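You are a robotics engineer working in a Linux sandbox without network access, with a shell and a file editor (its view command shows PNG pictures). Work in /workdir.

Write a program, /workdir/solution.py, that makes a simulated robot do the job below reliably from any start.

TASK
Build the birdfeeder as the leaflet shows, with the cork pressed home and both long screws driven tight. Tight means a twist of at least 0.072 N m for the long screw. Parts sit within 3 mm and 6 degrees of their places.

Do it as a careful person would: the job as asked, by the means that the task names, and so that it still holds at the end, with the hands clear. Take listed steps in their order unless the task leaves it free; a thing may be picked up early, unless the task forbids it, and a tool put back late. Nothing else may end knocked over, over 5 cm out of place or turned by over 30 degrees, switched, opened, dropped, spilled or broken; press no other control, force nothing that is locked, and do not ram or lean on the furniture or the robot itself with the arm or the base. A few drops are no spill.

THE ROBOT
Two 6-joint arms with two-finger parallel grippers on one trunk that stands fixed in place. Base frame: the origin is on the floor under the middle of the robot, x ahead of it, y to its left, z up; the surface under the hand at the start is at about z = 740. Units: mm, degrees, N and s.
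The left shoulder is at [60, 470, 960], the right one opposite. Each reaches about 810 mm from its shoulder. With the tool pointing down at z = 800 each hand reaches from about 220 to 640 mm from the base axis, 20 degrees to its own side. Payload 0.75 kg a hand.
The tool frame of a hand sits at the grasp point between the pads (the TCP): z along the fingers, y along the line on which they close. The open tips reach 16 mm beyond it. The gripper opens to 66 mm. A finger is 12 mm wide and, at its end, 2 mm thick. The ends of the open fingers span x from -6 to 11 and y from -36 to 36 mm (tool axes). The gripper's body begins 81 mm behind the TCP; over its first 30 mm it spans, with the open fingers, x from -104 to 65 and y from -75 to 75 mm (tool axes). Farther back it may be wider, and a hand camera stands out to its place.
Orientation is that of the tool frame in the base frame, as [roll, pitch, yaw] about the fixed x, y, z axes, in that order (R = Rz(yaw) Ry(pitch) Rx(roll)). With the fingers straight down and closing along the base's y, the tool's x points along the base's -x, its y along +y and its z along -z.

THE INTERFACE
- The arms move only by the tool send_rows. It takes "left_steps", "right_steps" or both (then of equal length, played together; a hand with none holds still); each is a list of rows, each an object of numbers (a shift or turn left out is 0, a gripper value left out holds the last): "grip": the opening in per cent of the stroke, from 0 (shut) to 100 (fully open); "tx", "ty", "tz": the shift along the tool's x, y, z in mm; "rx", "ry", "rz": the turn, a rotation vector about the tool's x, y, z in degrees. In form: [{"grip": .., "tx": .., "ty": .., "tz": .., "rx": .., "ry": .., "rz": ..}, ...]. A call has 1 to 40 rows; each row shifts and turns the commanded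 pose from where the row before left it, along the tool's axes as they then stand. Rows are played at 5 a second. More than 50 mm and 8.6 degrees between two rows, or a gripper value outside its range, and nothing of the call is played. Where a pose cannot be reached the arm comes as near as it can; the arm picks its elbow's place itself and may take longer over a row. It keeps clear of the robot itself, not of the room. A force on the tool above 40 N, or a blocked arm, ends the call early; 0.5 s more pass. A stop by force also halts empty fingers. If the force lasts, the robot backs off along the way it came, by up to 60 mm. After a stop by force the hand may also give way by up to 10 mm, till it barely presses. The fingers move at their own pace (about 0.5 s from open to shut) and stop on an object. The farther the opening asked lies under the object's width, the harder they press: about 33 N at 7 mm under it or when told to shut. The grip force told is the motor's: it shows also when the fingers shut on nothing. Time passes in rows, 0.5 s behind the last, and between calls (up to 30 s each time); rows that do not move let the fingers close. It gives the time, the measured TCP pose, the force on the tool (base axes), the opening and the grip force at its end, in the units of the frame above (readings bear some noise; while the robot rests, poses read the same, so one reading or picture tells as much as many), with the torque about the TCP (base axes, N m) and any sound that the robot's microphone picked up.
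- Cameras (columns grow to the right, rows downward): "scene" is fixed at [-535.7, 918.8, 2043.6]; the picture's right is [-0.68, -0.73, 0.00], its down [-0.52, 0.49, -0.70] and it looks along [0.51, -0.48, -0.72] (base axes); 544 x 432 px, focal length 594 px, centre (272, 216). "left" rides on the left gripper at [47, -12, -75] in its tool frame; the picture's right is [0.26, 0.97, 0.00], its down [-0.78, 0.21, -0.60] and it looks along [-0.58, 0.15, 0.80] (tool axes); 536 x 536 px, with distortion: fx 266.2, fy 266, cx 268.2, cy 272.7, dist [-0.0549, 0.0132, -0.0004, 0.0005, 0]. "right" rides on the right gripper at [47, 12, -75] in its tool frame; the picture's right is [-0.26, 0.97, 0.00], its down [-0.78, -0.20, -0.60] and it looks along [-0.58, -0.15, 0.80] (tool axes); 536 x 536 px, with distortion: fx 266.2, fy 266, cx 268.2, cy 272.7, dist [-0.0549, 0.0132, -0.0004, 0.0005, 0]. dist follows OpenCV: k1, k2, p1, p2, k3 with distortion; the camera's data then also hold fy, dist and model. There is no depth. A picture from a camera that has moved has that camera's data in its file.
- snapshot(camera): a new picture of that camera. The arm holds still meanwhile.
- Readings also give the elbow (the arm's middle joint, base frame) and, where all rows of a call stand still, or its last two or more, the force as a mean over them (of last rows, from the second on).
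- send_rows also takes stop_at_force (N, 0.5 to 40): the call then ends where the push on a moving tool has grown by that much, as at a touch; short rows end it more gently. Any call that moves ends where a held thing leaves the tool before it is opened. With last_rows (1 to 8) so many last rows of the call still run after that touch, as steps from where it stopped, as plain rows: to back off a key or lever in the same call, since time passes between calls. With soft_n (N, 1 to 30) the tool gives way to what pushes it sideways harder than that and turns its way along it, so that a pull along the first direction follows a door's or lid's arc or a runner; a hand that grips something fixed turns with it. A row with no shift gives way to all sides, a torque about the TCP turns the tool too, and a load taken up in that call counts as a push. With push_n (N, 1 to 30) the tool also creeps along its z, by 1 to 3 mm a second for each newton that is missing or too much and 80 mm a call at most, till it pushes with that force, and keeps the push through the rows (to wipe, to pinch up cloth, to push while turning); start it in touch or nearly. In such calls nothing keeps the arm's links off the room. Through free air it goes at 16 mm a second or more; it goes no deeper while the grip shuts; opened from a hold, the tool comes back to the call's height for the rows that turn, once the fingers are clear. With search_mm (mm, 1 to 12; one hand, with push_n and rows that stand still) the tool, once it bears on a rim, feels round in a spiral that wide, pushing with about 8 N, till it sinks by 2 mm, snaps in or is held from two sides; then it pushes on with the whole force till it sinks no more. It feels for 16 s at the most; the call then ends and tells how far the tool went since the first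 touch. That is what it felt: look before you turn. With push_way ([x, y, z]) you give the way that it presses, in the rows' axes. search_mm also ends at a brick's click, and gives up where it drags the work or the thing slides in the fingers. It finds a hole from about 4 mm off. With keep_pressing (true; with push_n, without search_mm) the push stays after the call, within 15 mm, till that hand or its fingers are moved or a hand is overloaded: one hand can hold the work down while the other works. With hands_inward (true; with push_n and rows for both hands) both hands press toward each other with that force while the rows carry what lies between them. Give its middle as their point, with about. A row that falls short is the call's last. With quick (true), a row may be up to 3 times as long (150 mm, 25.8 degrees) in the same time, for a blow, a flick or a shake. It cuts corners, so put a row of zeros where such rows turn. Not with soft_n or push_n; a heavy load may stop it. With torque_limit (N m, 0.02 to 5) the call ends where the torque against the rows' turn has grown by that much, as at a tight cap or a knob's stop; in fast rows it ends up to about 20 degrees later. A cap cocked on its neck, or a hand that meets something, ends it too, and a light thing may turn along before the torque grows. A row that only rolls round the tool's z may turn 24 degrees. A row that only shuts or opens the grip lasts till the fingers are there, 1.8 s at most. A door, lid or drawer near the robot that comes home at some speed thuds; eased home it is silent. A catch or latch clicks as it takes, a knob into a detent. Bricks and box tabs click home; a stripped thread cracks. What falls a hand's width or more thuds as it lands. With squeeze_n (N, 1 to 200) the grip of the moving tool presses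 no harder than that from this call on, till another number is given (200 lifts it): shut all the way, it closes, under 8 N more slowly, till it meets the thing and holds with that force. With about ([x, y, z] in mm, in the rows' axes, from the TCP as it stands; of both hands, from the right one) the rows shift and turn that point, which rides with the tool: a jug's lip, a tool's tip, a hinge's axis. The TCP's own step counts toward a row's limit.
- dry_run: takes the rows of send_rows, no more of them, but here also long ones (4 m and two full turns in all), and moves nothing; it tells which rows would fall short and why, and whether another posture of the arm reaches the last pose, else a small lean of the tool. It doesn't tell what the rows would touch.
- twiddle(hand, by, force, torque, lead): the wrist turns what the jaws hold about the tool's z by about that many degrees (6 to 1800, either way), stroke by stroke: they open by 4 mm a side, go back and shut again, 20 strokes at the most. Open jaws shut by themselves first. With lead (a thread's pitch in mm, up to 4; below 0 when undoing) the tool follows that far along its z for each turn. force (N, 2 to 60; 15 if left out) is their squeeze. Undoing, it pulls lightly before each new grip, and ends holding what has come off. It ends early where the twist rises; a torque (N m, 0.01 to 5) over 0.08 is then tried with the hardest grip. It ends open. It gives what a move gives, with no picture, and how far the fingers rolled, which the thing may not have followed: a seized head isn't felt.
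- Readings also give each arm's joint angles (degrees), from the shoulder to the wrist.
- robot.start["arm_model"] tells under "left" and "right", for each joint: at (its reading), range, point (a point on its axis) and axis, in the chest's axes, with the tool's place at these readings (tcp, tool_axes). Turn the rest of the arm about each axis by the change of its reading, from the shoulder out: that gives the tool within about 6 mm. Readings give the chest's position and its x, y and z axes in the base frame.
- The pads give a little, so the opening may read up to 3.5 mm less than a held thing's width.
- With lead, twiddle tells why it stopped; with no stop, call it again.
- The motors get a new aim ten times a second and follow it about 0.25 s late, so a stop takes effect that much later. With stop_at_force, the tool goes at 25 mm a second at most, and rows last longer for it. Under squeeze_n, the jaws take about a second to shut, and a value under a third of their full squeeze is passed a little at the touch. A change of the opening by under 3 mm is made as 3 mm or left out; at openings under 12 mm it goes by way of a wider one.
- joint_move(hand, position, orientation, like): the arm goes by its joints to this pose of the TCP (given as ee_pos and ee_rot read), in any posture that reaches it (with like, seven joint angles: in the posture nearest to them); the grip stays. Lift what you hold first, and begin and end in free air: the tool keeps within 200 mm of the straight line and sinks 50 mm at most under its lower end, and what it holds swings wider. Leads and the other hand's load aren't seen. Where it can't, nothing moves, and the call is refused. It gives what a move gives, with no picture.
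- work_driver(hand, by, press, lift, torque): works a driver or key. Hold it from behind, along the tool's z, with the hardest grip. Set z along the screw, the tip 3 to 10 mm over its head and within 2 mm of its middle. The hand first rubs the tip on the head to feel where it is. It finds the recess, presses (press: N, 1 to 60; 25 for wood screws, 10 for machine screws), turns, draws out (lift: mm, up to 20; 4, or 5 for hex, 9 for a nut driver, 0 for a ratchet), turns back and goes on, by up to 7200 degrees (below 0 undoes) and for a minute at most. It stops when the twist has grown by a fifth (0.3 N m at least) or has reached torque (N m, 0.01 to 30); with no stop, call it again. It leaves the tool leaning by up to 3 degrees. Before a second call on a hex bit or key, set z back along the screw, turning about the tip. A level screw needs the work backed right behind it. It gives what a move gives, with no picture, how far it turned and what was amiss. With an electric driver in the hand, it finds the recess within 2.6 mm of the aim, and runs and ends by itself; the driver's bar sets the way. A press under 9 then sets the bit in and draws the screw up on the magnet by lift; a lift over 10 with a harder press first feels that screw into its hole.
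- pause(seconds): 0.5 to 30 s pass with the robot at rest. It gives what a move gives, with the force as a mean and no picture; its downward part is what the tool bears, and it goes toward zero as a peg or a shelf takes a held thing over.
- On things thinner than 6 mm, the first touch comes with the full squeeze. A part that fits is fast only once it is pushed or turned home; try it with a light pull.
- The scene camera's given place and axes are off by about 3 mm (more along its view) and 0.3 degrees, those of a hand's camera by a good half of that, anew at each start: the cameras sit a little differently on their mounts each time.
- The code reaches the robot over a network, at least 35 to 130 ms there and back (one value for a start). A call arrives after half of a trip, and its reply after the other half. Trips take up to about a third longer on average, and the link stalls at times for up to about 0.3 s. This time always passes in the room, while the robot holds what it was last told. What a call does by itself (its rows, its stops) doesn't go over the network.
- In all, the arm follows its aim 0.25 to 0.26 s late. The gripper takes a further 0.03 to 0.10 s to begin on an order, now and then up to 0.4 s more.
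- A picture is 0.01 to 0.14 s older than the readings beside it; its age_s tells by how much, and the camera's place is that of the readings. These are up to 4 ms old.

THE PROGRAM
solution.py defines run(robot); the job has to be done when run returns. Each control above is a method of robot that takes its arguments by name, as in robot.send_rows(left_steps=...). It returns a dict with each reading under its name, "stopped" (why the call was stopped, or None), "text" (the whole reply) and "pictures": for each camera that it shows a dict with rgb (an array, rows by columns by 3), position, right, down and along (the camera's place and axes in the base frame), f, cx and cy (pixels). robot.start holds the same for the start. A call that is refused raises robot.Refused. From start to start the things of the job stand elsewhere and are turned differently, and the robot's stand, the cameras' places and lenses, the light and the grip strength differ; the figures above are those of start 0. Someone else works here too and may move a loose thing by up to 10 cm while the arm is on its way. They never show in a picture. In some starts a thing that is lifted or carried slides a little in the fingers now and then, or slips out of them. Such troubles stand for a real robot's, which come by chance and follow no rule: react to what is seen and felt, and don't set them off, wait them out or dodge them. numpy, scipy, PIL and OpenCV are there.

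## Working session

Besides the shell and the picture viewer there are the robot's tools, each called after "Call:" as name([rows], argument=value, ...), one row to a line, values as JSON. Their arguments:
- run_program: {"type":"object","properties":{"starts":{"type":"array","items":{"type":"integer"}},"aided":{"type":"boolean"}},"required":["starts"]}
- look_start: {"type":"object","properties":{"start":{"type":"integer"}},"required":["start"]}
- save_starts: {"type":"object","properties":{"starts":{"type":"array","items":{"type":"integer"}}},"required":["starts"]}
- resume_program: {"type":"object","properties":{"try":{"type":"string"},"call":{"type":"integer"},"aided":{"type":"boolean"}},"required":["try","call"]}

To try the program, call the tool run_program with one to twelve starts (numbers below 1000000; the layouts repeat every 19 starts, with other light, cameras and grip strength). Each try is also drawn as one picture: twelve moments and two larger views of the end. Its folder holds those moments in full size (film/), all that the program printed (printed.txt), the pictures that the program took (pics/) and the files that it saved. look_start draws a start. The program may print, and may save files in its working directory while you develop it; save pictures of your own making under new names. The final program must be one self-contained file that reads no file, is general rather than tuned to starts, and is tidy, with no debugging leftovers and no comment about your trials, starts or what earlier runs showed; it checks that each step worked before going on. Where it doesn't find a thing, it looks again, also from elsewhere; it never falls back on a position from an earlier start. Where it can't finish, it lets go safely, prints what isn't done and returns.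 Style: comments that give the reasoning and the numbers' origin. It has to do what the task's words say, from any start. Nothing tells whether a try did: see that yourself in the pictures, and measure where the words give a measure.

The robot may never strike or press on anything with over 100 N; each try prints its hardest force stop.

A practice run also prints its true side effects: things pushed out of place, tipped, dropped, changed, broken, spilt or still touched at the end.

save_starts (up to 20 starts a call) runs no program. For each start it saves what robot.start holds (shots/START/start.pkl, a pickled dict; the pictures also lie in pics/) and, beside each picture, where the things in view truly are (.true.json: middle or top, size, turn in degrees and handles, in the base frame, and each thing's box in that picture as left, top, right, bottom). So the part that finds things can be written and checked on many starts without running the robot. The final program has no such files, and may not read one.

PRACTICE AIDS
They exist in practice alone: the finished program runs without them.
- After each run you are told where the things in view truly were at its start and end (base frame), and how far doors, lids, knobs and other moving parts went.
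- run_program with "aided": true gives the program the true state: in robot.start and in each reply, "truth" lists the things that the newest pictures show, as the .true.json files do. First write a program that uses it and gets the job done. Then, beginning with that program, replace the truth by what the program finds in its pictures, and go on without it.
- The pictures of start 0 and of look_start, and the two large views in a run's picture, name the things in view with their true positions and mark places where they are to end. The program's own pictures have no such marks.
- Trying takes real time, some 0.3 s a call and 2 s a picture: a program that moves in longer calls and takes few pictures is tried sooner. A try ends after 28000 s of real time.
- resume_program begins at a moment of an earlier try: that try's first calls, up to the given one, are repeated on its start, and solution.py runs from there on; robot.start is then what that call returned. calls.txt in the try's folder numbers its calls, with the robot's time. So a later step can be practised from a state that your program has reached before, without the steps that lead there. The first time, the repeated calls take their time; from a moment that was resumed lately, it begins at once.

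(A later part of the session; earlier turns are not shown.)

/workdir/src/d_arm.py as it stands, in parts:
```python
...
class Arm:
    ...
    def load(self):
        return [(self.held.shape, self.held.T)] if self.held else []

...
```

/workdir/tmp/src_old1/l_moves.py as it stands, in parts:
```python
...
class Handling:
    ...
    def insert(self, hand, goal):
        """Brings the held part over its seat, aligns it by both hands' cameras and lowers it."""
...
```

```bash
cd /workdir; cat > tmp/q.py <<'E'
import sys,glob,numpy as np
sys.path.insert(0,'/workdir/dev')
import wrap as W
for run in sorted(glob.glob('runs/05[569]_*')):
    try: L=W.load(run)
    except Exception as e: print(run,e); continue
    out=[];prev=None
    for n,(name,k,r) in enumerate(L):
        if 'click' in (r.get('heard') or '') or prev:
            b=[t for t in r.get('truth',[]) if t['name']=='feeder base']
            if b: out.append('%d:%.0f'%(n,b[0]['yaw']))
            if not prev: out.append('tq %.2f'%r['right_wrist_torque'][2])
            prev=not prev
    print(run,out)
E
python tmp/q.py; cat src/d_arm.py
```

```text
runs/055_start153 ['476:90', 'tq 0.32', '477:90', '494:90', 'tq 0.30', '495:89']
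runs/055_start154 ['529:-89', 'tq 0.33', '530:-89', '547:-89', 'tq 0.36', '548:-91']
runs/055_start155 ['547:-92', 'tq 0.35', '548:-92', '563:-92', 'tq 0.33', '564:-92']
runs/055_start156 ['479:90', 'tq 0.28', '480:89', '498:89', 'tq 0.50', '499:89']
runs/055_start157 ['509:-90', 'tq 0.33', '510:-91', '525:-91', 'tq 0.36', '526:-91']
runs/055_start158 ['482:-91', 'tq 0.35', '483:-91', '497:-91', 'tq 0.30', '498:-92']
runs/055_start159 []
runs/055_start160 ['536:-88', 'tq 0.48', '537:-89', '549:-89', 'tq 0.45', '550:-90']
runs/055_start161 ['478:-94', 'tq 0.35', '479:-94']
runs/055_start162 ['593:92', 'tq 0.37', '594:91', '609:91', 'tq 0.39', '610:90']
runs/055_start163 ['490:-90', 'tq 0.30', '491:-91', '505:-91', 'tq 0.28', '506:-91']
runs/055_start164 ['510:83', 'tq 0.49', '511:82', '527:82', 'tq 0.37', '528:82']
runs/056_start165 ['482:89', 'tq 0.31', '483:88', '495:88', 'tq 0.44', '496:87']
runs/056_start166 ['485:-92', 'tq 0.33', '486:-92', '502:-92', 'tq 0.49', '503:-93']
runs/056_start167 ['522:91', 'tq 0.28', '523:90', '542:90', 'tq 0.30', '543:89']
runs/056_start168 ['565:-90', 'tq 0.31', '566:-91', '578:-91', 'tq 0.31', '579:-92']
runs/056_start169 ['486:91', 'tq 0.35', '487:90', '501:90', 'tq 0.40', '502:90']
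runs/056_start170 ['513:-90', 'tq 0.29', '514:-90', '530:-90', 'tq 0.34', '531:-91']
runs/056_start171 ['507:-90', 'tq 0.36', '508:-90', '525:-90', 'tq 0.30', '526:-91']
runs/056_start172 ['474:92', 'tq 0.41', '475:92', '491:92', 'tq 0.44', '492:90']
runs/056_start173 ['496:-89', 'tq 0.36', '497:-89', '511:-89', 'tq 0.59', '512:-91']
runs/056_start174 ['590:-91', 'tq 0.38', '591:-92', '604:-92', 'tq 0.40', '605:-92']
runs/056_start175 ['479:89', 'tq 0.31', '480:89', '496:89', 'tq 0.43', '497:88']
runs/056_start180 []
runs/059_start176 ['511:-89', 'tq 0.33', '512:-89', '558:-89', 'tq 0.41', '559:-90']
runs/059_start177 ['468:-91', 'tq 0.37', '469:-92', '482:-92', 'tq 0.47', '483:-92']
runs/059_start178 ['497:-90', 'tq 0.37', '498:-90', '512:-91', 'tq 0.27', '513:-91']
runs/059_start179 ['515:-88', 'tq 0.36', '516:-89', '531:-89', 'tq 0.41', '532:-90']
runs/059_start181 ['518:91', 'tq 0.35', '519:90', '534:90', 'tq 0.37', '535:88']
runs/059_start182 ['501:-90', 'tq 0.28', '502:-90', '517:-90', 'tq 0.56', '518:-91']
runs/059_start183 ['529:90', 'tq 0.34', '530:89', '551:89', 'tq 0.34', '552:88']
runs/059_start184 ['475:90', 'tq 0.30', '476:89', '493:89', 'tq 0.45', '494:88']
runs/059_start185 ['501:-91', 'tq 0.32', '502:-92', '517:-92', 'tq 0.22', '518:-120']
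runs/059_start186 ['541:91', 'tq 0.38', '542:90', '556:90', 'tq 0.26', '557:88']
runs/059_start187 ['529:-90', 'tq 0.15', '530:-90', '546:-90', 'tq 0.36', '547:-91']
runs/059_start199 ['506:-91', 'tq 0.33', '507:-92', '589:-92', 'tq 0.38', '590:-92']


# ----------------------------------------------------------------------------
# Belief: one Kalman filter over the arms' hidden errors and the poses of all things.
# ----------------------------------------------------------------------------
class Belief:
    """Each member owns a block of the state and has locate(): its pose in the room, and how a change
    of the state twists that pose (in the room's axes)."""
    SIZE = 204  # two arms of 30 numbers, and up to 24 things of 6

    def __init__(self):
        self.P = np.zeros((self.SIZE, self.SIZE))
        self.members, self.used = [], 0

    def enter(self, member, deviations):
        member.block = slice(self.used, self.used + len(deviations))
        self.used += len(deviations)
        self.members.append(member)
        self.reset(member.block, deviations)

    def reset(self, block, deviations):
        self.P[block, :] = self.P[:, block] = 0
        self.loosen(block, deviations)

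    def loosen(self, block, deviations):
        self.P[block, block] += np.diag(np.square(deviations)) if np.ndim(deviations) == 1 else deviations

    def state(self):
        return self.P.copy(), [member.estimate() for member in self.members]

    def restore(self, state):
        self.P = state[0].copy()
        for member, estimate in zip(self.members, state[1]):
            member.estimate(estimate)

    def relative(self, a, b):
        """b's pose in a's frame (the room's if a is None), and how the state twists it in b's own axes."""
        T, J = b.locate()
        Ta, Ja = a.locate() if a else (np.eye(4), 0)
        return inv(Ta) @ T, adjoint(inv(T)) @ (J - Ja)

    def doubt(self, a, b):
        G = self.relative(a, b)[1]
        return G @ self.P @ G.T

    def learn(self, a, b, T, weight, pull=0.0):
        """Takes in that b's pose in a's frame is T, twisted by what solves weight @ twist = pull."""
        total = np.zeros(self.SIZE)
        for _ in range(3):
            now, G = self.relative(a, b)
            PG = self.P @ G.T
            gain = PG @ np.linalg.inv(np.eye(6) + weight @ G @ PG)
            step = gain @ (pull + weight @ (to_twist(inv(now) @ T) + G @ total)) - total
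            total += step
            for member in self.members:
                member.nudge(step[member.block])
            if np.abs((G @ step)[3:]).max() < 0.3 * DEG:
                break
        self.P -= gain @ weight @ PG.T
        self.P = (self.P + self.P.T) / 2


class Thing:
    """Its pose is kept in its parent's frame: the room (None), a hand, or the thing that it sits in."""

    def __init__(self, belief, kind, T, deviations, parent=None):
        self.belief, self.kind, self.shape, self.T, self.parent = belief, kind, kind.shape, T, parent
        self.seat = None     # its place in the base's frame, once it sits there
        self.home = None     # the rack or block that it was taken from, and its pose in that
        self.lost = False
        self.least = min(kind.least, 0.32)   # low views show fewer of its edges than those from above
        belief.enter(self, deviations)

    def nudge(self, step):
        if step.any():
            self.T = self.T @ from_twist(step)

    def estimate(self, T=None):
        self.T = self.T if T is None else T
        return self.T

    def carriers(self):
        """Itself, and all that it rests in."""
        return [self] + (self.parent.carriers() if isinstance(self.parent, Thing) else [self.parent])

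    def missing(self):
        return any(isinstance(carrier, Thing) and carrier.lost for carrier in self.carriers())

    def pose(self):
        return self.parent.pose() @ self.T if self.parent else self.T

    def locate(self):
        T, J = self.parent.locate() if self.parent else (np.eye(4), np.zeros((6, Belief.SIZE)))
        T = T @ self.T
        J[:, self.block] += adjoint(T)
        return T, J

    def pass_to(self, parent, deviations):
        """Changes the parent and keeps the pose, which the change disturbs by about the deviations."""
        self.T, G = self.belief.relative(parent, self)
        P = self.belief.P
        P[self.block, :] = G @ P
        P[:, self.block] = P @ G.T
        self.parent = parent
        self.belief.loosen(self.block, deviations)

    def put(self, parent, T, deviations):
        self.parent, self.T = parent, T
        self.belief.reset(self.block, deviations)


# ----------------------------------------------------------------------------
# The arms. Link lengths and joint ranges are those of robot.start["arm_model"].
# ----------------------------------------------------------------------------
UPPER_ARM, FOREARM, WRIST = np.array([60.0, 0, 300]), 300.0, 199.8
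LOWEST, HIGHEST = np.array([-175, -104, 2, -175, 8, -175]), np.array([175, 70, 178, 175, 126, 175])
REACH = 604.0  # of the wrist from the shoulder, with the arm all but stretched
TIP = np.array([3.5, 0, 16])  # the middle of the fingers' ends
OPENING = 66.0

# The gripper in the tool frame, from the task's figures and from its outline in the hand cameras.
# A finger's y counts outward from its pad.
FINGER = ([(x, y, 16) for x in (-1.2, 8.7) for y in (0, 1.5)] + [(-23, 5.5, -53), (-23, 27, -53), (20, 5, -37), (20, 22, -37)],
          [(x, y, z) for x, z in ((19, -42), (26, -45), (28, -52), (20, -75), (-30, -75), (-30, -64), (-23, -53))
           for y in (6.5, 26.5)])
GRIPPER_BODY = [box(-38, 28, -76, 76, -108, -75, False), box(-40, 30, -25, 25, -170, -108, False),
                box(-120, -40, -26, 26, -146, -89, False)]

# The stand's table-like top as the robot keeps clear of it, some 5 mm larger than it is, and each arm's turret on it.
STAND = Shape([box(-100, 175, -700, 700, 770, 837, False)] + [drum(95, 2, 837, 1000, (60, s * 470)) for s in SIGNS])


def rotation_y(a):
    c, s = math.cos(a), math.sin(a)
    return np.array([[c, 0, s], [0, 1, 0], [-s, 0, c]])


def rotation_z(a):
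    c, s = math.cos(a), math.sin(a)
    return np.array([[c, -s, 0], [s, c, 0], [0, 0, 1]])


class Arm:
    """q holds the six joint angles as they are read. The true arm differs by `error`: an offset and a
    scale error at each joint, a twist of the arm on its stand, one of the camera on the hand, and a
    small twist of the hand that changes with the posture and stands for everything else."""
    WANDER = spread(0.3, 0.04)
    DEVIATIONS = np.r_[0.7, 0.7, 0.7, 2.5, 2.5, 2.5, [0.12] * 6, spread(4, 0.2), spread(1.5, 0.2), WANDER]

    def __init__(self, belief, name, start):
        self.belief, self.name, self.side = belief, name, 1 if name == 'left' else -1
        self.shoulder = np.array([60.0, 470.0 * self.side, 960.0])
        self.error = np.zeros(30)
        belief.enter(self, self.DEVIATIONS)
        self.held, self.shapes = None, {}
        self.q = self.solve(self.reading(start))
        self.width = start[name + '_grip_width']
        self.mount = inv(self.reading(start)) @ given_pose(start['pictures'][name])
        self.lens = Lens(start['pictures'][name])
        self.clarity = 1.0   # how clearly its camera shows edges, against a sharp one

    def reading(self, reply):
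        axes = Rotation.from_euler('xyz', reply[self.name + '_ee_rot'], degrees=True).as_matrix()
        return pose(reply[self.name + '_ee_pos'], axes)

    def links(self, q):
        """The ideal arm: its tool pose, and a point and the axis of each joint."""
        a = np.asarray(q) * DEG
        turret = rotation_z(-self.side * a[0])
        fore = turret @ rotation_y(a[1] + a[2])
        rolled = fore @ rotation_z(-self.side * a[3])
        hand = rolled @ rotation_y(a[4]) @ rotation_z(-self.side * a[5])
        elbow = self.shoulder + turret @ rotation_y(a[1]) @ UPPER_ARM
        wrist = elbow + FOREARM * fore[:, 2]
        points = np.array([self.shoulder, self.shoulder, elbow, wrist, wrist, wrist])
        axes = np.array([-self.side * EZ, turret[:, 1], turret[:, 1], -self.side * fore[:, 2], rolled[:, 1],
                         -self.side * hand[:, 2]])
        return pose(wrist + WRIST * hand[:, 2], hand), points, axes

    def solve(self, T, reach=None):
        """The ideal arm's joint angles, elbow up; None where the wrist is beyond the reach, if one is given."""
        x, y, z = T[:3, 3] - WRIST * T[:3, 2] - self.shoulder
        span, upper = math.sqrt(x * x + y * y + z * z), math.hypot(60, 300)
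        if reach and not 120 < span < reach:
            return None
        azimuth, slope = math.atan2(y, x), math.atan2(math.hypot(x, y), z)
        lower = slope - math.acos(min(1, (upper ** 2 + span ** 2 - FOREARM ** 2) / (2 * upper * span))) - math.atan2(60, 300)
        fore = slope + math.acos(min(1, (FOREARM ** 2 + span ** 2 - upper ** 2) / (2 * FOREARM * span)))
        R = (rotation_z(azimuth) @ rotation_y(fore)).T @ T[:3, :3]
        return np.array([-self.side * azimuth, lower, fore - lower, -self.side * math.atan2(R[1, 2], R[0, 2]),
                         math.acos(np.clip(R[2, 2], -1, 1)), -self.side * math.atan2(R[2, 1], -R[2, 0])]) / DEG

    def footing(self):
        return pose(self.shoulder) @ from_twist(self.error[12:18]) @ pose(-self.shoulder)

    def bent(self, q):
        return q + self.error[:6] + self.error[6:12] * q / 100

    def pose(self, q=None):
        """Where the tool truly is."""
        return self.footing() @ self.links(self.bent(self.q if q is None else q))[0] @ from_twist(self.error[24:])

    def joints_for(self, T, margin=3.0):
        """The readings at which the tool truly is at T, or None. The margin is in degrees from the joints' ends;
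        each also keeps the wrist 3 mm from the stretch, where the elbow swings far for every millimetre."""
        q = self.solve(inv(self.footing()) @ T @ inv(from_twist(self.error[24:])), REACH - 3 * min(margin, 4))
        if q is None:
            return None
        q = (q - self.error[:6]) / (1 + self.error[6:12] / 100)
        return q if (q > LOWEST + margin).all() and (q < HIGHEST - margin).all() and abs(q[3]) < 120 else None

    def locate(self, q=None):
        q = self.q if q is None else q
        _, points, axes = self.links(self.bent(q))
        T, footing = self.pose(q), self.footing()
        joints = adjoint(footing) @ np.c_[np.cross(points, axes), axes].T * DEG
        J = np.zeros((6, Belief.SIZE))
        J[:, self.block] = np.c_[joints, joints * q / 100, adjoint(footing @ pose(self.shoulder)), np.zeros((6, 6)), adjoint(T)]
        return T, J

    def camera_on_hand(self):
        return self.mount @ from_twist(self.error[18:24])

    def nudge(self, step):
        self.error += step

    def estimate(self, error=None):
        self.error = self.error if error is None else error.copy()
        return self.error.copy()

    def moved_to(self, q):
        """What was learnt of the posture's own error fades over some 40 degrees of joint travel."""
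        keep = math.exp(-np.linalg.norm(q - self.q) / 40)
        block = slice(self.block.stop - 6, self.block.stop)
        self.error[24:] *= keep
        self.belief.P[block, :] *= keep
        self.belief.P[:, block] *= keep
        self.belief.loosen(block, self.WANDER * math.sqrt(1 - keep ** 2))
        self.q = q

    def fingers(self, width):
        return [np.array(points) * (1, s, 1) + (0, s * width / 2, 0) for s in SIGNS for points in FINGER]

    def gripper(self, width=None):
        width = int(round(self.width if width is None else width))
        if width not in self.shapes:
            camera = box(28, 65, -12 * self.side - 14, -12 * self.side + 14, -98, -67, False)
            self.shapes[width] = Shape([Hull(points) for points in self.fingers(width)] + GRIPPER_BODY + [camera])
        return self.shapes[width]

    def load(self):
        return [(self.held.shape, self.held.T)] if self.held else []

    def bones(self, q):
        """Points along the upper arm, forearm and wrist; the links are some 40 mm thick around them."""
        T, points, _ = self.links(self.bent(q))
        return np.vstack([np.linspace(points[1], points[2], 6)[2:], np.linspace(points[2], points[3], 11)[1:],
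                          apply(T, (0, 0, -165))])
```

```bash
cd /workdir; cat > tmp/q.py <<'E'
import sys,glob,numpy as np
sys.path.insert(0,'/workdir/dev')
import wrap as W
L=W.load('runs/059_start185')
for n in (501,502,516,517,518,519):
    name,k,r=L[n]
    print(n,name,str(k)[:200]); print('  ',r['t'],r['text'][:420].replace('\n',' | '))
    print('  ',[(t['name'],t['centre'],t.get('yaw')) for t in r.get('truth',[]) if 'screw' in t['name'] and 'block' not in t['name'] or 'base' in t['name']])
E
python tmp/q.py; tail -15 runs/059_start185/printed.txt; ls runs/059_start185; cat src/f_hand.py
```

```text
501 send_rows {'right_steps': [{}, {}, {}, {}, {}, {}, {}, {}, {}, {}], 'push_n': 8, 'push_way': [-0.5550488808979699, 0.08469487567901611, 0.8274947237581805]}
   1219.5 t: 1219.5 | left_ee_pos: [147.2, -149.6, 973.4] | left_ee_rot: [179.8, 50.1, 149.3] | left_force: [-0.2, -6.5, 0.4] | left_mean force: [-0.51, -6.61, -0.65] | left_wrist_torque: [0.08, 0.03, 0.0] | left_grip_width: 65.9 | left_gripper_force: 0.0 | left_joint angles: [94.7, 42.5, 0.0, 55.1, -49.3, 65.5, 78.7] | left_elbow: [40.1, 224.0, 1140.9] | right_ee_pos: [342.2, -251.7, 1027.9] | right_ee_rot: [175.4, -3.7, -1.5] | right_force: [6.2, 4
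   [('feeder base', [349.0, -169.0, 754.0], -91.0), ('long screw', [350.0, -94.0, 820.0], -1.0), ('long screw', [347.0, -244.0, 815.0], -101.0), ('electric cross screwdriver', [339.0, -246.0, 1031.0], -89.0), ('electric cross screwdriver shaft', [345.0, -245.0, 927.0], None)]
502 send_rows {'right_steps': [{'tx': 6.475570277142982, 'ty': -0.9881068829218546, 'tz': -9.654105110512106}, {'tx': 6.475570277142982, 'ty': -0.9881068829218546, 'tz': -9.654105110512106}, {'tx': 6.47557027714298
   1220.7 t: 1220.7 | left_ee_pos: [147.2, -149.6, 973.4] | left_ee_rot: [179.8, 50.1, 149.3] | left_force: [-0.4, -5.7, -1.1] | left_wrist_torque: [0.08, 0.01, -0.02] | left_grip_width: 65.9 | left_gripper_force: 0.1 | left_joint angles: [94.7, 42.5, 0.0, 55.1, -49.4, 65.5, 78.7] | left_elbow: [40.1, 224.0, 1140.9] | right_ee_pos: [353.5, -248.8, 1045.1] | right_ee_rot: [174.3, -1.9, -2.2] | right_force: [-8.8, -5.2, -8.8] | right_wrist_torque: [0.0
   [('feeder base', [348.0, -170.0, 754.0], -92.0), ('long screw', [350.0, -95.0, 820.0], -2.0), ('long screw', [346.0, -245.0, 815.0], -101.0), ('electric cross screwdriver', [351.0, -244.0, 1048.0], -90.0), ('electric cross screwdriver shaft', [354.0, -244.0, 944.0], None)]
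516 send_rows {'right_steps': [{}, {}, {}, {}, {}, {}, {}, {}, {}, {}], 'push_n': 8, 'push_way': [-0.3666702089971369, 0.143285257715395, 0.9192509411229498]}
   1249.1 t: 1249.1 | left_ee_pos: [147.4, -149.5, 975.6] | left_ee_rot: [-179.9, 50.2, 149.5] | left_force: [-0.5, -3.3, -0.3] | left_mean force: [-0.14, -2.72, -0.24] | left_wrist_torque: [0.01, 0.02, 0.02] | left_grip_width: 65.9 | left_gripper_force: 0.1 | left_joint angles: [94.7, 42.3, 0.0, 55.1, -49.4, 65.5, 78.7] | left_elbow: [40.0, 225.1, 1142.2] | right_ee_pos: [349.0, -102.6, 1027.6] | right_ee_rot: [176.7, -3.0, -4.0] | right_force: [7.9
   [('feeder base', [348.0, -170.0, 754.0], -92.0), ('long screw', [350.0, -95.0, 816.0], -5.0), ('long screw', [346.0, -245.0, 815.0], -101.0), ('electric cross screwdriver', [346.0, -99.0, 1032.0], -91.0), ('electric cross screwdriver shaft', [349.0, -97.0, 929.0], None)]
517 send_rows {'right_steps': [{}, {}, {}, {}, {}, {}, {}, {}, {}, {}], 'push_n': 8, 'push_way': [-0.3666702089971369, 0.143285257715395, 0.9192509411229498]}
   1251.6 t: 1251.6 | left_ee_pos: [147.3, -149.6, 975.6] | left_ee_rot: [-179.9, 50.2, 149.6] | left_force: [-0.2, -3.1, -0.2] | left_mean force: [-0.07, -2.34, -0.22] | left_wrist_torque: [0.01, 0.0, -0.01] | left_grip_width: 65.9 | left_gripper_force: 0.1 | left_joint angles: [94.7, 42.2, 0.0, 55.1, -49.4, 65.5, 78.7] | left_elbow: [40.0, 225.1, 1142.2] | right_ee_pos: [345.2, -101.3, 1026.0] | right_ee_rot: [176.6, -3.3, -3.0] | right_force: [5.4
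   [('feeder base', [348.0, -170.0, 754.0], -92.0), ('long screw', [350.0, -95.0, 815.0], -131.0), ('long screw', [346.0, -245.0, 815.0], -101.0), ('electric cross screwdriver', [342.0, -98.0, 1031.0], -90.0), ('electric cross screwdriver shaft', [347.0, -96.0, 927.0], None)]
518 send_rows {'right_steps': [{'tx': 4.277819104966597, 'ty': -1.6716613400129416, 'tz': -10.72459431310108}, {'tx': 4.277819104966597, 'ty': -1.6716613400129416, 'tz': -10.72459431310108}, {'tx': 4.27781910496659
   1252.8 t: 1252.8 | left_ee_pos: [147.3, -149.6, 975.7] | left_ee_rot: [-179.8, 50.2, 149.6] | left_force: [0.3, -1.9, -0.8] | left_wrist_torque: [0.05, -0.02, 0.0] | left_grip_width: 65.9 | left_gripper_force: 0.0 | left_joint angles: [94.7, 42.2, 0.0, 55.1, -49.4, 65.5, 78.7] | left_elbow: [40.0, 225.1, 1142.2] | right_ee_pos: [353.7, -97.4, 1049.0] | right_ee_rot: [175.2, -1.9, -3.5] | right_force: [-11.3, -13.7, -9.3] | right_wrist_torque: [0.0
   [('feeder base', [310.0, -165.0, 754.0], -120.0), ('long screw', [347.0, -100.0, 815.0], -159.0), ('long screw', [273.0, -230.0, 815.0], -129.0), ('electric cross screwdriver', [351.0, -95.0, 1053.0], -90.0), ('electric cross screwdriver shaft', [355.0, -96.0, 949.0], None)]
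519 joint_move {'hand': 'right', 'position': [353.6006008441884, -97.96897017785676, 1063.8777392880882], 'like': [53.52129759228198, 26.683603674960658, 0.0, 54.32542805172536, -4.294844377655923, 101.9591733212479
   1253.7 t: 1253.7 | left_ee_pos: [147.3, -149.6, 975.7] | left_ee_rot: [-179.8, 50.2, 149.6] | left_force: [0.6, -1.7, -0.2] | left_wrist_torque: [0.0, -0.01, -0.03] | left_grip_width: 65.9 | left_gripper_force: 0.1 | left_joint angles: [94.7, 42.2, 0.0, 55.1, -49.4, 65.5, 78.7] | left_elbow: [40.0, 225.1, 1142.2] | right_ee_pos: [353.7, -97.5, 1049.4] | right_ee_rot: [175.2, -1.9, -3.5] | right_force: [-2.8, -3.0, -4.5] | right_wrist_torque: [0.03
   [('feeder base', [310.0, -165.0, 754.0], -120.0), ('long screw', [347.0, -100.0, 815.0], -159.0), ('long screw', [273.0, -230.0, 815.0], -129.0), ('electric cross screwdriver', [351.0, -95.0, 1054.0], -90.0), ('electric cross screwdriver shaft', [355.0, -96.0, 950.0], None)]
The birdfeeder is built.
calls 541 sim 1313 real 1494 cpu 114 MB 387
calls.txt
ck106.pk
ck141.pk
ck169.pk
ck199.pk
ck227.pk
ck258.pk
ck288.pk
ck318.pk
ck331.pk
ck36.pk
ck362.pk
ck391.pk
ck423.pk
ck457.pk
ck474.pk
ck502.pk
ck518.pk
ck62.pk
ck77.pk
film
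film.png
fits.pk
log.pk
notes.txt
pics
printed.txt
solution.py


# ----------------------------------------------------------------------------
# Driving an arm.
# ----------------------------------------------------------------------------
class Trouble(Exception):
    """A step did not work out; it may be tried again."""


DOWN = np.diag([-1.0, 1, -1])
FAST, STEADY, SLOW = 34.0, 12.0, 3.0  # mm a row


def facing(yaw, pitch=0.0, roll=0.0):
    """Tool axes: fingers down, camera looking along the yaw; the pitch swings the fingers that way."""
    return turn(EZ, yaw) @ turn(EY, -pitch) @ turn(EX, roll) @ DOWN


def size_of(step):
    """A step's length in mm, where the 8.6 degrees allowed to a row count as its 50 mm."""
    twist = to_twist(step)
    return max(np.linalg.norm(twist[:3]), np.linalg.norm(twist[3:]) / DEG * 50 / 8.6)


def shifts(steps):
    """Rows that shift the tool along its own axes."""
    return [dict(zip(('tx', 'ty', 'tz'), step.tolist())) for step in steps]


class Hand(Arm):
    """Each joint is a spring with friction. It trails its aim by a sag, in proportion to gravity's
    torque, and by a band in the direction of travel. Both are added to the aims beforehand; the
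    figures are from slow moves to and fro. A millimetre of scatter on each axis remains. A third of it
    belongs to the posture: that share of each free move's error goes into the trim."""
    SAG = np.array([0, 0.16, 0.17, 0.8, 0.31, 0])           # degrees per N m
    BAND = np.array([0.28, 0.12, 0.43, 0.12, 0.11, 0.32])   # degrees; the shoulder's grows with its load

    def __init__(self, bench, name):
        super().__init__(bench.belief, name, bench.robot.start)
        self.bench, self.grasp = bench, None
        self.aim, self.trim = None, np.zeros(3)              # the commanded pose, while it is known
        self.played = 0                                      # rows since it was last told outright
        self.shyness = 4.5                                   # mm; the robot keeps its aim at least so far off the stand

    def lag(self, q, way):
        T, points, axes = self.links(q)
        weights = [((points[1] + points[2]) / 2, 0.8, 2), ((points[2] + points[3]) / 2, 0.6, 3), (apply(T, (0, 0, -120)), 0.9, 6)]
        if self.held:
            weights.append((apply(T @ self.held.T, self.held.shape.middle), self.held.kind.mass, 6))
        torque = np.zeros(6)
        for at, mass, joints in weights:
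            arm = at - points[:joints]
            torque[:joints] += 9.81e-3 * mass * (axes[:joints, 1] * arm[:, 0] - axes[:joints, 0] * arm[:, 1])
        return (self.BAND + np.r_[0, 0.09 * abs(torque[1]), np.zeros(4)]) * way - self.SAG * torque

    def aim_for(self, q, way=0):
        return shifted(self.links(q + self.lag(q, way))[0], self.trim)

    def play_of(self, deviations):
        """The covariance of the held thing's pose, if it shifts and turns between the pads by these deviations."""
        return scatter_about(inv(self.held.T) @ pose(self.grasp.contact), deviations)

    def grip_of(self, width):
        return float(np.clip(width / OPENING * 100, 0, 100))

    def send(self, rows, **options):
        """Where the robot stops, cuts a row short or presses by itself, its commanded pose is no longer known."""
        aim, self.aim, self.played = self.aim, None, self.played + len(rows)
        reply = self.bench.call('send_rows', **{self.name + '_steps': rows}, **options)
        if not (options or reply['stopped'] or 'out of reach' in reply['text']):
            self.aim = aim
        return reply

    def resume(self):
        """Makes the commanded pose known: rows only tell changes, a joint move tells the pose itself."""
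        aim = self.aim_for(self.q)
        try:
            self.bench.call('joint_move', hand=self.name, position=aim[:3, 3].tolist(), like=np.insert(self.q, 2, 0).tolist(),
                            orientation=Rotation.from_matrix(aim[:3, :3]).as_euler('xyz', degrees=True).tolist())
            self.aim, self.played = aim, 0
        except Trouble:
            note('resume refused')  # DEV
            self.aim, self.played = aim if self.aim is None else self.aim, math.inf

    def play(self, aims, width=None):
        """Sends the commanded poses as rows. A stop, by force or because a held thing is lost, is trouble."""
        if self.aim is None:
            self.resume()
        rows = []
        for aim in aims:
            for left in range(math.ceil(size_of(inv(self.aim) @ aim) / 48 + 1e-9), 0, -1):
                twist = to_twist(inv(self.aim) @ aim) / left
                rows.append(dict(zip(('tx', 'ty', 'tz', 'rx', 'ry', 'rz'), np.r_[twist[:3], twist[3:] / DEG].tolist())))
                self.aim = self.aim @ from_twist(twist)
        if width is not None:
            rows[0]['grip'] = self.grip_of(width)
        for first in range(0, len(rows), 40):
            reply = self.send(rows[first:first + 40])
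            if reply['stopped']:
                raise Trouble(f"the {self.name} arm was stopped: {reply['stopped']}")

    def run(self, rows, width=None, touch=False):
        """Plays joint angles, a row each. The last row takes the band away again, or the joints would creep on.
        Over hundreds of rows the robot's sum of them drifts from ours, so in free air it is set right now and then."""
        if self.played > 150 and not touch:
            self.resume()
        self.trim = self.trim * math.exp(-np.linalg.norm(rows[-1] - self.q) / 30)
        way, aims = np.zeros(6), []
        for before, q in zip([self.q, *rows], rows):
            way = np.clip(way + (q - before) / 0.08, -1, 1)
            aims.append(self.aim_for(q, way))
        self.play(aims + [aims[-1]] * 2 + [self.aim_for(rows[-1])], width)
        if not touch:
            self.trim = self.trim + np.clip((self.links(rows[-1])[0] - self.links(self.q)[0])[:3, 3], -3, 3) / 3

    def follow(self, path, speed, width=None, touch=False):
        """Runs along joint waypoints, easing in and out."""
        path = np.vstack([self.q, path])
        poses = [self.links(q)[0] for q in path]
        steps = [max(size_of(inv(a) @ b), 5 * np.abs(dq).max()) for a, b, dq in zip(poses, poses[1:], np.diff(path, axis=0))]
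        length = np.r_[0, np.cumsum(steps)]
        t = np.linspace(0, 1, 3 + math.ceil(1.5 * length[-1] / speed))[1:]
        self.run(np.stack([np.interp(length[-1] * t * t * (3 - 2 * t), length, joint) for joint in path.T], 1), width, touch)

    def trace(self, poses):
        """Goes slowly from pose to pose, with a row's rest at each so that no corner is cut."""
        rows = [self.q]
        for start, goal in zip([self.pose(), *poses], poses):
            count = 2 if np.linalg.norm((goal - start)[:2, 3]) < 3 else 3
            twist = to_twist(inv(start) @ goal)
            rows += [self.joints_for(start @ from_twist(twist * min(k / count, 1)), 1.0) for k in range(1, count + 2)]
        if any(q is None for q in rows):
            raise Trouble(f'the {self.name} arm cannot reach')
        self.run(rows[1:], touch=True)

    def straight(self, start, goal, margin=1.0):
        """Joint waypoints along a straight line of the true tool, or None."""
        twist = to_twist(inv(start) @ goal)
        count = 1 + int(size_of(from_twist(twist)) / 12)
        path = [self.joints_for(start @ from_twist(twist * (k + 1) / count), margin) for k in range(count)]
        return None if any(q is None for q in path) else path

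    def standoff(self, T, by):
        """The pose drawn back along the fingers and, where that is out of reach, toward the camera's side."""
        poses = (T @ pose((aside, 0, -by)) for aside in (0, 10, 20, 40, 70) if aside < by)
        return next((back for back in poses if self.joints_for(back) is not None), None)

    def go(self, goal, speed=STEADY, width=None, touch=False):
        path = None if goal is None else self.straight(self.pose(), goal)
        if path is None:
            raise Trouble(f'the {self.name} arm cannot reach')
        self.follow(path, speed, width, touch)

    def firm_way(self, point=TIP):
        """The way to aim so that the springy joints press the point straight down; both in the tool's axes."""
        T, points, axes = self.links(self.q)
        moves = np.cross(axes, apply(T, point) - points)
        return T[:3, :3].T @ unit(-(self.SAG * moves[:, 2]) @ moves)

    def withdraw(self, by):
        """A shift in the tool's axes, after a call that has moved the commanded pose by itself."""
        self.aim = None
        self.send(shifts([by / 3] * 3))

    def retreat(self, goal, speed=STEADY):
        """A shift away from the work. Where it is out of reach, the robot goes as far as it can."""
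        path = self.straight(self.pose(), goal)
        if path is None:
            self.withdraw((inv(self.pose()) @ goal)[:3, 3])
        else:
            self.follow(path, speed, touch=True)

    def back_off(self, *distances):
        """Draws the fingers back by the first of the distances that is within reach."""
        backs = [self.standoff(self.pose(), by) for by in distances] + [self.pose() @ pose(-distances[-1] * EZ)]
        self.retreat(next(back for back in backs if back is not None))

    def open_to(self, width):
        reply = self.send([{'grip': self.grip_of(width)}])
        return reply[self.name + '_grip_width']
```

```bash
cd /workdir; cat src/l_moves.py
```

```text
# ----------------------------------------------------------------------------
# Setting a held part in.
# ----------------------------------------------------------------------------
def offset(T, wanted):
    """How a pose lies against the wanted one: the shift in the room's axes, and the turn in degrees."""
    return T[:3, 3] - wanted[:3, 3], to_twist(T @ inv(wanted))[3:] / DEG


def scout(attempt, after):
    """Nothing for the first attempts; then unit shifts all round, each the golden angle on from the last."""
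    return (attempt > after) * np.array([math.cos(2.4 * attempt), math.sin(2.4 * attempt)])


def lean_of(gable):
    """How far a seated gable leans outward, in degrees."""
    return -to_twist(inv(gable.seat) @ gable.T)[4] / DEG


def misfit(shape, T, wanted):
    """The largest shift of the shape's lowest corners, along each of the wanted pose's axes."""
    foot = shape.corners[shape.corners[:, 2] < shape.corners[:, 2].min() + 7]
    return np.abs(apply(inv(wanted) @ T, foot) - foot).max(0)


class Approach:
    """A held thing over its seat, which is given in the pose that frame() tells; the supports are the
    things that this pose rests on. Where it can, the other hand comes to watch from the side."""

    def __init__(self, handling, hand, goal, frame, supports):
        self.handling, self.hand, self.thing, self.goal = handling, hand, hand.held, goal
        self.frame, self.supports = frame, supports
        bench, watcher = handling.bench, handling.bench.other(hand)
        hovers = (self.tool(self.over(goal.entry + share * HOVER)) for share in (1, 0.8, 0.6))
        hover, lowest = next((T for T in hovers if hand.joints_for(T, 1.0) is not None), None), self.tool(self.over(goal.short))
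        postures = [None if T is None else hand.joints_for(T, 1.0)
                    for T in (hover, lowest, hand.standoff(lowest, hand.grasp.depth + 45))]
        bench.make_way(hand, postures)
        bench.travel(hand, postures[0])
        T = self.over(goal.entry + 3)
        nearest = min(supports[1:] or supports, key=lambda support: np.linalg.norm((support.pose() - T)[:3, 3]))
        points = watch_points(bench, watcher, self.thing, T, nearest, [q for q in postures if q is not None])
        self.eyes = [hand, watcher] if bench.visit(watcher, [q for _, q in points[:8]]) else [hand]
        if self.thing.kind is SCREW:
            self.eyes.reverse()  # its own hand's camera looks along the way that it swings
        self.observe()

    def place(self, move=np.eye(4)):
        return self.frame() @ self.goal.seat @ move @ self.goal.likeness

    def over(self, height, aside=(0, 0)):
        return self.place(pose((*aside, height)))

    def tool(self, T):
        return T @ inv(self.thing.T)

    def height(self):
        return (self.thing.pose() - self.place())[2, 3]

    def miss(self, aside=(0, 0)):
        """How far the thing's tip, or the worse of its screw holes, is off its line."""
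        points = [(s * GABLE_X * (self.thing.kind in (ROOF, HANGER)), 0, 0) for s in SIGNS]
        return np.linalg.norm((apply(self.thing.pose(), points) - apply(self.over(0, aside), points))[:, :2], axis=1).max()

    def observe(self):
        if self.thing.kind is SCREW:
            # A newton on its tip turns it between the pads.
            self.thing.belief.loosen(self.thing.block, self.hand.play_of(spread((0.3, 0.1, 0.3), (0.7, 4, 0.7))))
        seen = self.handling.look(self.eyes, *self.supports, self.thing)
        note('  off', tw(inv(self.place()) @ self.thing.pose()), 'sd', sds(self.thing.belief.doubt(self.supports[0], self.thing)))  # DEV
        if not seen:
            raise Trouble(f'the {self.thing.kind.name} does not show in the hand')

    def go(self, height, aside=(0, 0), speed=SLOW, touch=True):
        self.hand.go(self.tool(self.over(height, aside)), speed, touch=touch)
        note('  go', height, tw(inv(self.over(height)) @ self.thing.pose()))  # DEV

    def align(self, height, tolerance, aside=(0, 0)):
        """Up to three moves through free air, each of which also improves the hand's trim."""
        for _ in range(3):
            if abs(self.height() - height) < 2.5 and self.miss(aside) < tolerance:
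                return
            self.go(height, aside, touch=False)

    def touched(self):
        """After a touch the base may have slid a little."""
        if self.supports[0].kind is BASE:
            self.thing.belief.loosen(self.supports[0].block, lying(BASE, 1.2, 0.6) * (1, 1, 0, 0, 0, 1))
        self.observe()

    def rise(self, height, speed=SLOW):
        """Straight up from where it is, so that nothing is dragged along."""
        if self.height() < height - 2:
            self.hand.retreat(shifted(self.hand.pose(), (height - self.height()) * EZ), speed)

    def lift_out(self):
        self.rise(self.goal.entry + 8, STEADY / 2)

    def splay(self):
        """The gables' outward lean in all, in degrees; a pane's end that has missed its groove makes 3.5 or more."""
        return sum(lean_of(t) for t in self.supports if t.kind is GABLE)

    def sits(self):
        """The cork stands proud till it is pressed, and a screw till it is driven. Heights of the wedge's and a
        pane's corners show only to 2.5 mm, but out of its seat either would stand 5 mm high or more."""
        kind = self.thing.kind
        miss = misfit(kind.shape, self.thing.pose(), self.place())
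        note('seated?', kind.name, miss, tw(inv(self.supports[0].pose() @ self.goal.seat @ self.goal.likeness) @ self.thing.pose()))  # DEV
        limits = {CORK: (3, 3, 11), SCREW: (3, 3, 18), WEDGE: (2.5, 2.5, 3.8), PANE: (2.5, 2.5, 4.5)}
        return (miss < limits.get(kind, 2.5)).all() and (kind is not PANE or self.splay() < 2.5)

    def stroke(self, sign):
        return [self.tool(self.place(move)) for move in stroke(self.thing.kind, sign)]

    def slide_in(self):
        """Either end may go first: the one that is easier on the arm, and the other after a failure."""
        hand, thing = self.hand, self.thing
        strains = {sign: max(strain(hand, T) for T in self.stroke(sign)) for sign in SIGNS}
        signs = sorted(SIGNS, key=strains.get)
        signs = [sign for sign in signs if strains[sign] < 10] or signs[:1]
        for attempt in range(4):
            sign = signs[attempt % len(signs)]
            hand.go(self.stroke(sign)[0], STEADY / 2)
            self.observe()
            self.handling.settle(hand, lambda: self.stroke(sign)[0], 1.8, 2)
            hand.trace(self.stroke(sign)[1:])
            self.touched()
            note('  splay', self.splay())  # DEV
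            # The fingers may stand on the base and keep the part from sinking, so each try forgives a little more.
            proud = misfit(thing.shape, thing.pose(), self.over(min(self.height(), 0)))[2]
            if proud < STROKES[thing.kind][1] + 0.7 * attempt and self.splay() < 2:
                return
            self.lift_out()
        raise Trouble(f'the {thing.kind.name} does not go in')

    def lay_on(self):
        """Nothing guides roof and hanger along the ridge, and sliding them would tilt the gables. They are
        set down and lifted again till their holes are within the screws' play, 1.5 mm, of their line."""
        self.go(5, touch=False)
        self.observe()
        for attempt in range(8):
            tolerance = 1.4 + 0.1 * attempt
            self.align(4, tolerance)
            self.go(-2)
            if self.miss() < tolerance:
                self.touched()
                if self.miss() < tolerance + 0.2 and self.height() < 2.5:
                    return
        raise Trouble(f'the {self.thing.kind.name} does not lie true')

    def poise(self, rim, tolerance, aside):
        """Brings the tip over a rim, higher than the arm scatters, and measures it there. aside() is its line."""
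        self.rise(rim + 4.5)
        self.align(rim + 4.5, 2.5 * tolerance, aside())
        if self.height() > rim + 12:
            raise Trouble(f'the {self.thing.kind.name} is held up on its way')
        self.observe()
        self.align(rim + 4.5, tolerance, aside())

    def dips(self, rim, aside):
        """Lowers the tip only 6 mm past the rim, since pressed on it the arm springs aside; tells whether it went in."""
        self.go(rim - 6, aside)
        return self.height() < rim - 3.6

    def peck(self, rim, tolerance=1.2):
        """Lowers a shaft into a hole. Where it stops, it is measured again, and later aimed a millimetre off, all round."""
        for attempt in range(9):
            aside = scout(attempt, 2)
            self.poise(rim, tolerance, lambda: aside)
            if self.dips(rim, aside):
                return
        raise Trouble(f'the {self.thing.kind.name} does not go in')

    def hole(self, kind):
        """How far the screw's hole in the roof or the hanger is off the seat."""
        part, = (support for support in self.supports if support.kind is kind)
        holes = apply(inv(self.frame() @ self.goal.seat) @ part.pose(), [(s * GABLE_X, 0, 0) for s in SIGNS])
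        return min(holes[:, :2], key=np.linalg.norm)

    def thread(self):
        """Hanger and roof lie loose, and their holes a little apart. The tip is aimed between the two, but within
        the hanger's. If it then stands on the roof, it draws the hanger along to the roof's hole."""
        def between():
            apart = self.hole(ROOF) - self.hole(HANGER)
            return self.hole(HANGER) + apart / max(2, np.linalg.norm(apart) / 0.6)

        rim = self.goal.entry
        for attempt in range(10):
            stray = 0.7 * scout(attempt, 3)
            self.poise(rim, 1.1, lambda: between() + stray)
            note('  holes', self.hole(HANGER), self.hole(ROOF))  # DEV
            if self.dips(rim, between() + stray):
                return
            # Vision tells the tip's height only to 2 mm, which is as much as the hanger's foot is thick.
            if self.height() < rim + 1:
                self.go(self.height() + 0.3, self.hole(ROOF) + 0.5 * unit(self.hole(ROOF) - self.hole(HANGER)))
                if self.dips(rim, self.hole(ROOF)):
                    return
        raise Trouble('the screw does not go in')

    def jog(self):
        """A screw that stands beside its pilot hole only spins, and under the bit its tip cannot slide. So the bit
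        nudges the head from the side, from all four corners. That levers the tip across till it drops in.
        Bit and head touch 7.5 mm apart; the head has 1.5 mm of play."""
        self.rise(5)
        for angle in (45, 225, 135, 315):
            side = (turn(EZ, angle) @ EX)[:2]
            self.go(5, 11 * side, touch=False)
            self.go(-5, 11 * side)
            self.go(-5, 3.5 * side, SLOW / 3)
            self.hand.trace([self.tool(self.over(height, 10 * side)) for height in (-5, 5)])

    def sink(self):
        """The rest of the way down a groove or hole, in steps that keep a jam's force under 25 N."""
        for height in np.linspace(self.height(), self.goal.short, 2 + int((self.height() - self.goal.short) / 25))[1:]:
            self.go(height, speed=STEADY / 2)
            if self.height() > height + 6:
                raise Trouble(f'the {self.thing.kind.name} sticks')

    def lower(self):
        """If it fails, the thing is drawn straight out again, so that no later move drags the work along."""
        kind, entry = self.thing.kind, self.goal.entry
        try:
            if self.supports[0].kind is not BASE:
                self.peck(entry)
                self.goal.likeness = np.eye(4)
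            elif kind in STROKES:
                self.slide_in()
            elif kind is CORK:
                self.peck(entry, 2.0)
            elif kind is SCREW:
                self.thread()
                # Under hanger and roof comes the gable's rim, which stands true on the base.
                self.frame = self.supports[0].pose
                self.peck(GABLE_HEIGHT)
            else:
                self.lay_on()
            if entry > 10:
                self.sink()
        except Trouble:
            self.lift_out()
            raise


# ----------------------------------------------------------------------------
# Handling: taking a thing, carrying it and letting go, each step checked by eye.
# ----------------------------------------------------------------------------
class Handling:
    def __init__(self, robot):
        self.bench = Bench(robot)
        self.survey = Survey(self.bench)
        self.belief, self.base = self.bench.belief, None

    def upset(self, thing):
        """The covariance of what may have befallen a thing unnoticed: a slide in the fingers, a tilt in its
        seat, a nudge on the table."""
        if thing.parent in self.bench.hands:
            return thing.parent.play_of(spread((3, 0.3, 3), (1.5, 5, 1.5)))
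        if thing.kind is SCREW and thing.parent is self.base:
            return np.diag(np.square(spread((0.3, 0.3, 6), (0.4, 0.4, 0.1))))
        if thing.kind is SCREW:
            return None  # the block is fixed and holds it straight
        if thing.seat is None:
            return np.diag(np.square(lying(thing.kind, 6, 4) if thing.parent is None else spread(2.5, 2)))
        if thing.kind in (GABLE, ROOF, HANGER):
            return np.diag(np.square(spread(0.3, (0.3, 3, 0.3)) if thing.kind is GABLE else lying(thing.kind, 3, 2)))
        return None

    def look(self, eyes, *things):
        """A picture from each of these hands. What a thing rests in is measured before it; tells whether the
        last thing was seen."""
        views = [self.bench.snap(hand) for hand in eyes]
        order = [carrier for thing in things for carrier in reversed(thing.carriers()) if isinstance(carrier, Thing)]
        thing = things[-1]
        seen = {thing: self.bench.measure(views, thing, self.upset(thing)) for thing in dict.fromkeys(order)}[thing]
        long = thing.kind is PERCH and thing.seat is None or thing.kind is PANE and thing.parent in eyes and len(eyes) > 1
        if seen and (thing.parent is None or long) and self.bench.slide(views, thing):
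            return self.bench.measure(views, thing, self.upset(thing))
        return seen

    def review(self, thing, anchor, *others):
        """Looks at a thing from where an empty hand sees it best against the anchor; tells whether it shows."""
        hands = [hand for hand in self.bench.hands if hand.held is None]
        points = {hand: watch_points(self.bench, hand, thing, thing.pose(), anchor)[:8] for hand in hands}
        for hand in sorted(hands, key=lambda hand: points[hand][0][0] if points[hand] else math.inf):
            if self.bench.visit(hand, [q for _, q in points[hand]]) and self.look([hand], anchor, *others, thing):
                return True
        return False

    def settle(self, hand, target, tolerance, tries=3):
        """Small moves till the fingers' ends are within the tolerance of where target() has them.
        Tells how far off they were at the last check."""
        for _ in range(tries):
            error = apply(hand.pose(), TIP) - apply(target(), TIP)
            note('  settle', error)  # DEV
            if np.linalg.norm(error / tolerance) < 1:
                break
            hand.go(target(), SLOW)
        return np.linalg.norm(error)

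    def reach_for(self, hand, thing, grasp):
        """Brings the open fingers round the thing. False if it was not where the plan had it."""
        planned = thing.pose() @ grasp.T

        def target():
            return thing.pose() @ grasp.T

        def still_there():
            if not self.look([hand], thing):
                thing.lost = True
            shift, turned = offset(target(), planned)
            return not thing.lost and np.linalg.norm(shift) < 14 and np.linalg.norm(turned) < 9

        postures = [hand.joints_for(T) for T in (hand.standoff(planned, grasp.depth + LOOK), planned)]
        self.bench.make_way(hand, postures)
        self.bench.travel(hand, postures[0], OPENING)
        if not still_there():
            return False
        hand.go(hand.standoff(target(), grasp.depth), width=grasp.opening)
        if not still_there():
            return False
        self.settle(hand, lambda: hand.standoff(target(), grasp.depth), (3, 3, 5))
        hand.go(target(), STEADY / 2)
        if self.settle(hand, target, (2.5, 2.5, 1.2 if thing.kind in (WEDGE, PERCH, CORK, HANGER) else 2.5)) > 4.5:
            # The fingers stand on something, or the robot holds them off its stand; either way it has cut the aim short.
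            hand.aim, thing.lost = None, True
            hand.shyness += 0.8 * (planned[0, 3] < 215)
            raise Trouble(f'the fingers do not get to the {thing.kind.name}')
        return True

    def close_on(self, hand, thing, grasp):
        """The pads centre the thing and turn its faces to theirs."""
        if thing.kind is PERCH and grasp.contact[2] > TIP[2] - 2.5:
            # The lower finger is all but on the table. Nearly shut, it lets the hand come down past the perch's axis.
            hand.open_to(13.5)
            hand.go(thing.pose() @ grasp.T @ pose(3.5 * EZ), SLOW, touch=True)
        width = hand.open_to(0)
        note('grip', thing.kind.name, width, tw(inv(grasp.T) @ inv(thing.pose()) @ hand.pose()))  # DEV
        if not grasp.holds(width):
            hand.open_to(grasp.opening)
            thing.lost = True
            raise Trouble(f'the grasp missed the {thing.kind.name}')
        contact = grasp.T @ pose(grasp.contact)
        if thing.parent and thing.parent.kind not in (BASE, ROOF):
            thing.home = thing.parent, thing.T
        thing.pass_to(hand, scatter_about(contact, spread((0.4, 3, 0.4), (3, 0.7, 4)) * (1 + 2 * grasp.rough)))
        squared, firm = adjoint(inv(contact)), spread((30, 0.2, 30), (2, 30, 0.4)) * (1 + 5 * grasp.rough)
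        self.belief.learn(hand, thing, inv(grasp.T), squared.T @ np.diag(firm ** -2.0) @ squared)
        hand.held, hand.grasp, thing.seat = thing, grasp, None

    def take(self, hand, thing, grasp):
        if self.reach_for(hand, thing, grasp):
            lift = lift_of(thing)
            self.close_on(hand, thing, grasp)
            hand.retreat(shifted(hand.pose(), lift), STEADY / 2)
            if thing.kind is not SCREW:
                self.look([hand], thing)

    def let_go(self, hand, parent, deviations):
        """The aim is first taken back to where the hand is, or it would spring forward as it opens."""
        thing, grasp = hand.held, hand.grasp
        hand.play([hand.aim_for(hand.q)])
        thing.pass_to(parent, deviations)
        hand.held = None
        hand.open_to(min(grasp.opening, grasp.size + 10))
        hand.back_off(*(grasp.depth + more for more in (45, 25, 10)))
        hand.open_to(OPENING)

    def set_down(self, hand, goal):
        """Puts the held thing on the table."""
        thing = hand.held
        postures = [hand.joints_for(shifted(goal.T, height * EZ) @ inv(thing.T)) for height in (HOVER, 0)]
        self.bench.make_way(hand, postures)
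        self.bench.travel(hand, postures[0])
        self.look([hand], thing)
        hand.go(shifted(goal.T, -1.5 * EZ) @ inv(thing.T), STEADY / 2, touch=True)
        self.let_go(hand, None, spread(1, 1))
        T = thing.pose()
        thing.put(None, flat(*T[:2, 3], TABLE, yaw_of(T)) @ thing.kind.rests[0], lying(thing.kind, 3, 3))
        thing.lost = not self.look([hand], thing)

    def put_back(self, hand):
        """Stands the held thing in the rack or block that it came from. If it has turned between the pads, it may
        be out of reach upright; it then enters with some of that lean, which the hole takes out of it."""
        thing, (holder, T) = hand.held, hand.held.home
        entry, turned = 2 * holder.shape.half[2] - T[2, 3], to_twist(hand.grasp.T @ thing.T) * (0, 0, 0, 1, 1, 0)
        over = shifted(holder.pose() @ T, (entry + 0.6 * HOVER) * EZ)
        lean = next((from_twist(share * turned) for share in (0, 0.3, 0.6)
                     if hand.joints_for(over @ from_twist(share * turned) @ inv(thing.T), 1.5) is not None), from_twist(turned))
        Approach(self, hand, Goal(holder.pose() @ T, entry, T, lean), holder.pose, [holder]).lower()
        self.let_go(hand, holder, spread(0.6, 0.5))

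    def anchors(self, kind):
        """The seated parts that a part of that kind rests on or passes through."""
        kinds = {PANE: [GABLE], ROOF: [GABLE], CORK: [ROOF], HANGER: [ROOF], SCREW: [ROOF, HANGER]}.get(kind, [])
        return [thing for thing in self.bench.things if thing.kind in kinds and thing.seat is not None]

    def feeder(self, kind):
        """The base's pose as it counts for that kind. Roof and hanger lie loose and a little off: the cork
        goes with the roof, hanger and screws midway between all the holes that have to line up."""
        frames = [a.pose() @ inv(a.seat) for a in self.anchors(kind) if a.kind is not GABLE]
        frames += [self.base.pose()] * (kind is not CORK or not frames)
        ends = np.mean([apply(T, [(s * GABLE_X, 0, RIDGE) for s in SIGNS]) for T in frames], 0)
        return flat(*ends.mean(0)[:2], self.base.pose()[2, 3], heading(ends[1] - ends[0]))

    def stand(self, screw, T, sunk):
        """A screw's holes leave it a millimetre of play at the head. It has sunk by up to twice `sunk` mm."""
        screw.put(self.base, shifted(T, -sunk * EZ), spread((0.3, 0.3, 1.2 * sunk), (0.4, 0.4, 0.1)))

    def seat(self, hand, goal):
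        """Sets the held part in, lets go, and looks whether it sits."""
        thing, kind = hand.held, hand.held.kind
        approach = Approach(self, hand, goal, lambda: self.feeder(kind), [self.base] + self.anchors(kind))
        approach.lower()
        wanted = inv(self.base.pose()) @ approach.place()
        self.let_go(hand, approach.supports[-1] if kind is CORK else self.base, spread(0.6, 0.5))
        if kind is SCREW:
            self.stand(thing, wanted, 1.0)
        elif kind in STROKES:
            thing.put(self.base, wanted, spread((0.4, 0.4, 0.3), 0.3))
        seen = self.look(approach.eyes, *approach.supports, thing)
        if not (seen and approach.sits()):
            # One pair of pictures can mislead, and taking a part out again has its own risks.
            seen = self.review(thing, approach.supports[-1], *approach.supports) or seen
        # A screw has nowhere to go but down its holes. Its head alone may be too small to show; the driver will feel it.
        thing.lost = not seen and kind is not SCREW
        if not thing.lost and approach.sits():
            thing.seat = goal.seat @ goal.likeness
```

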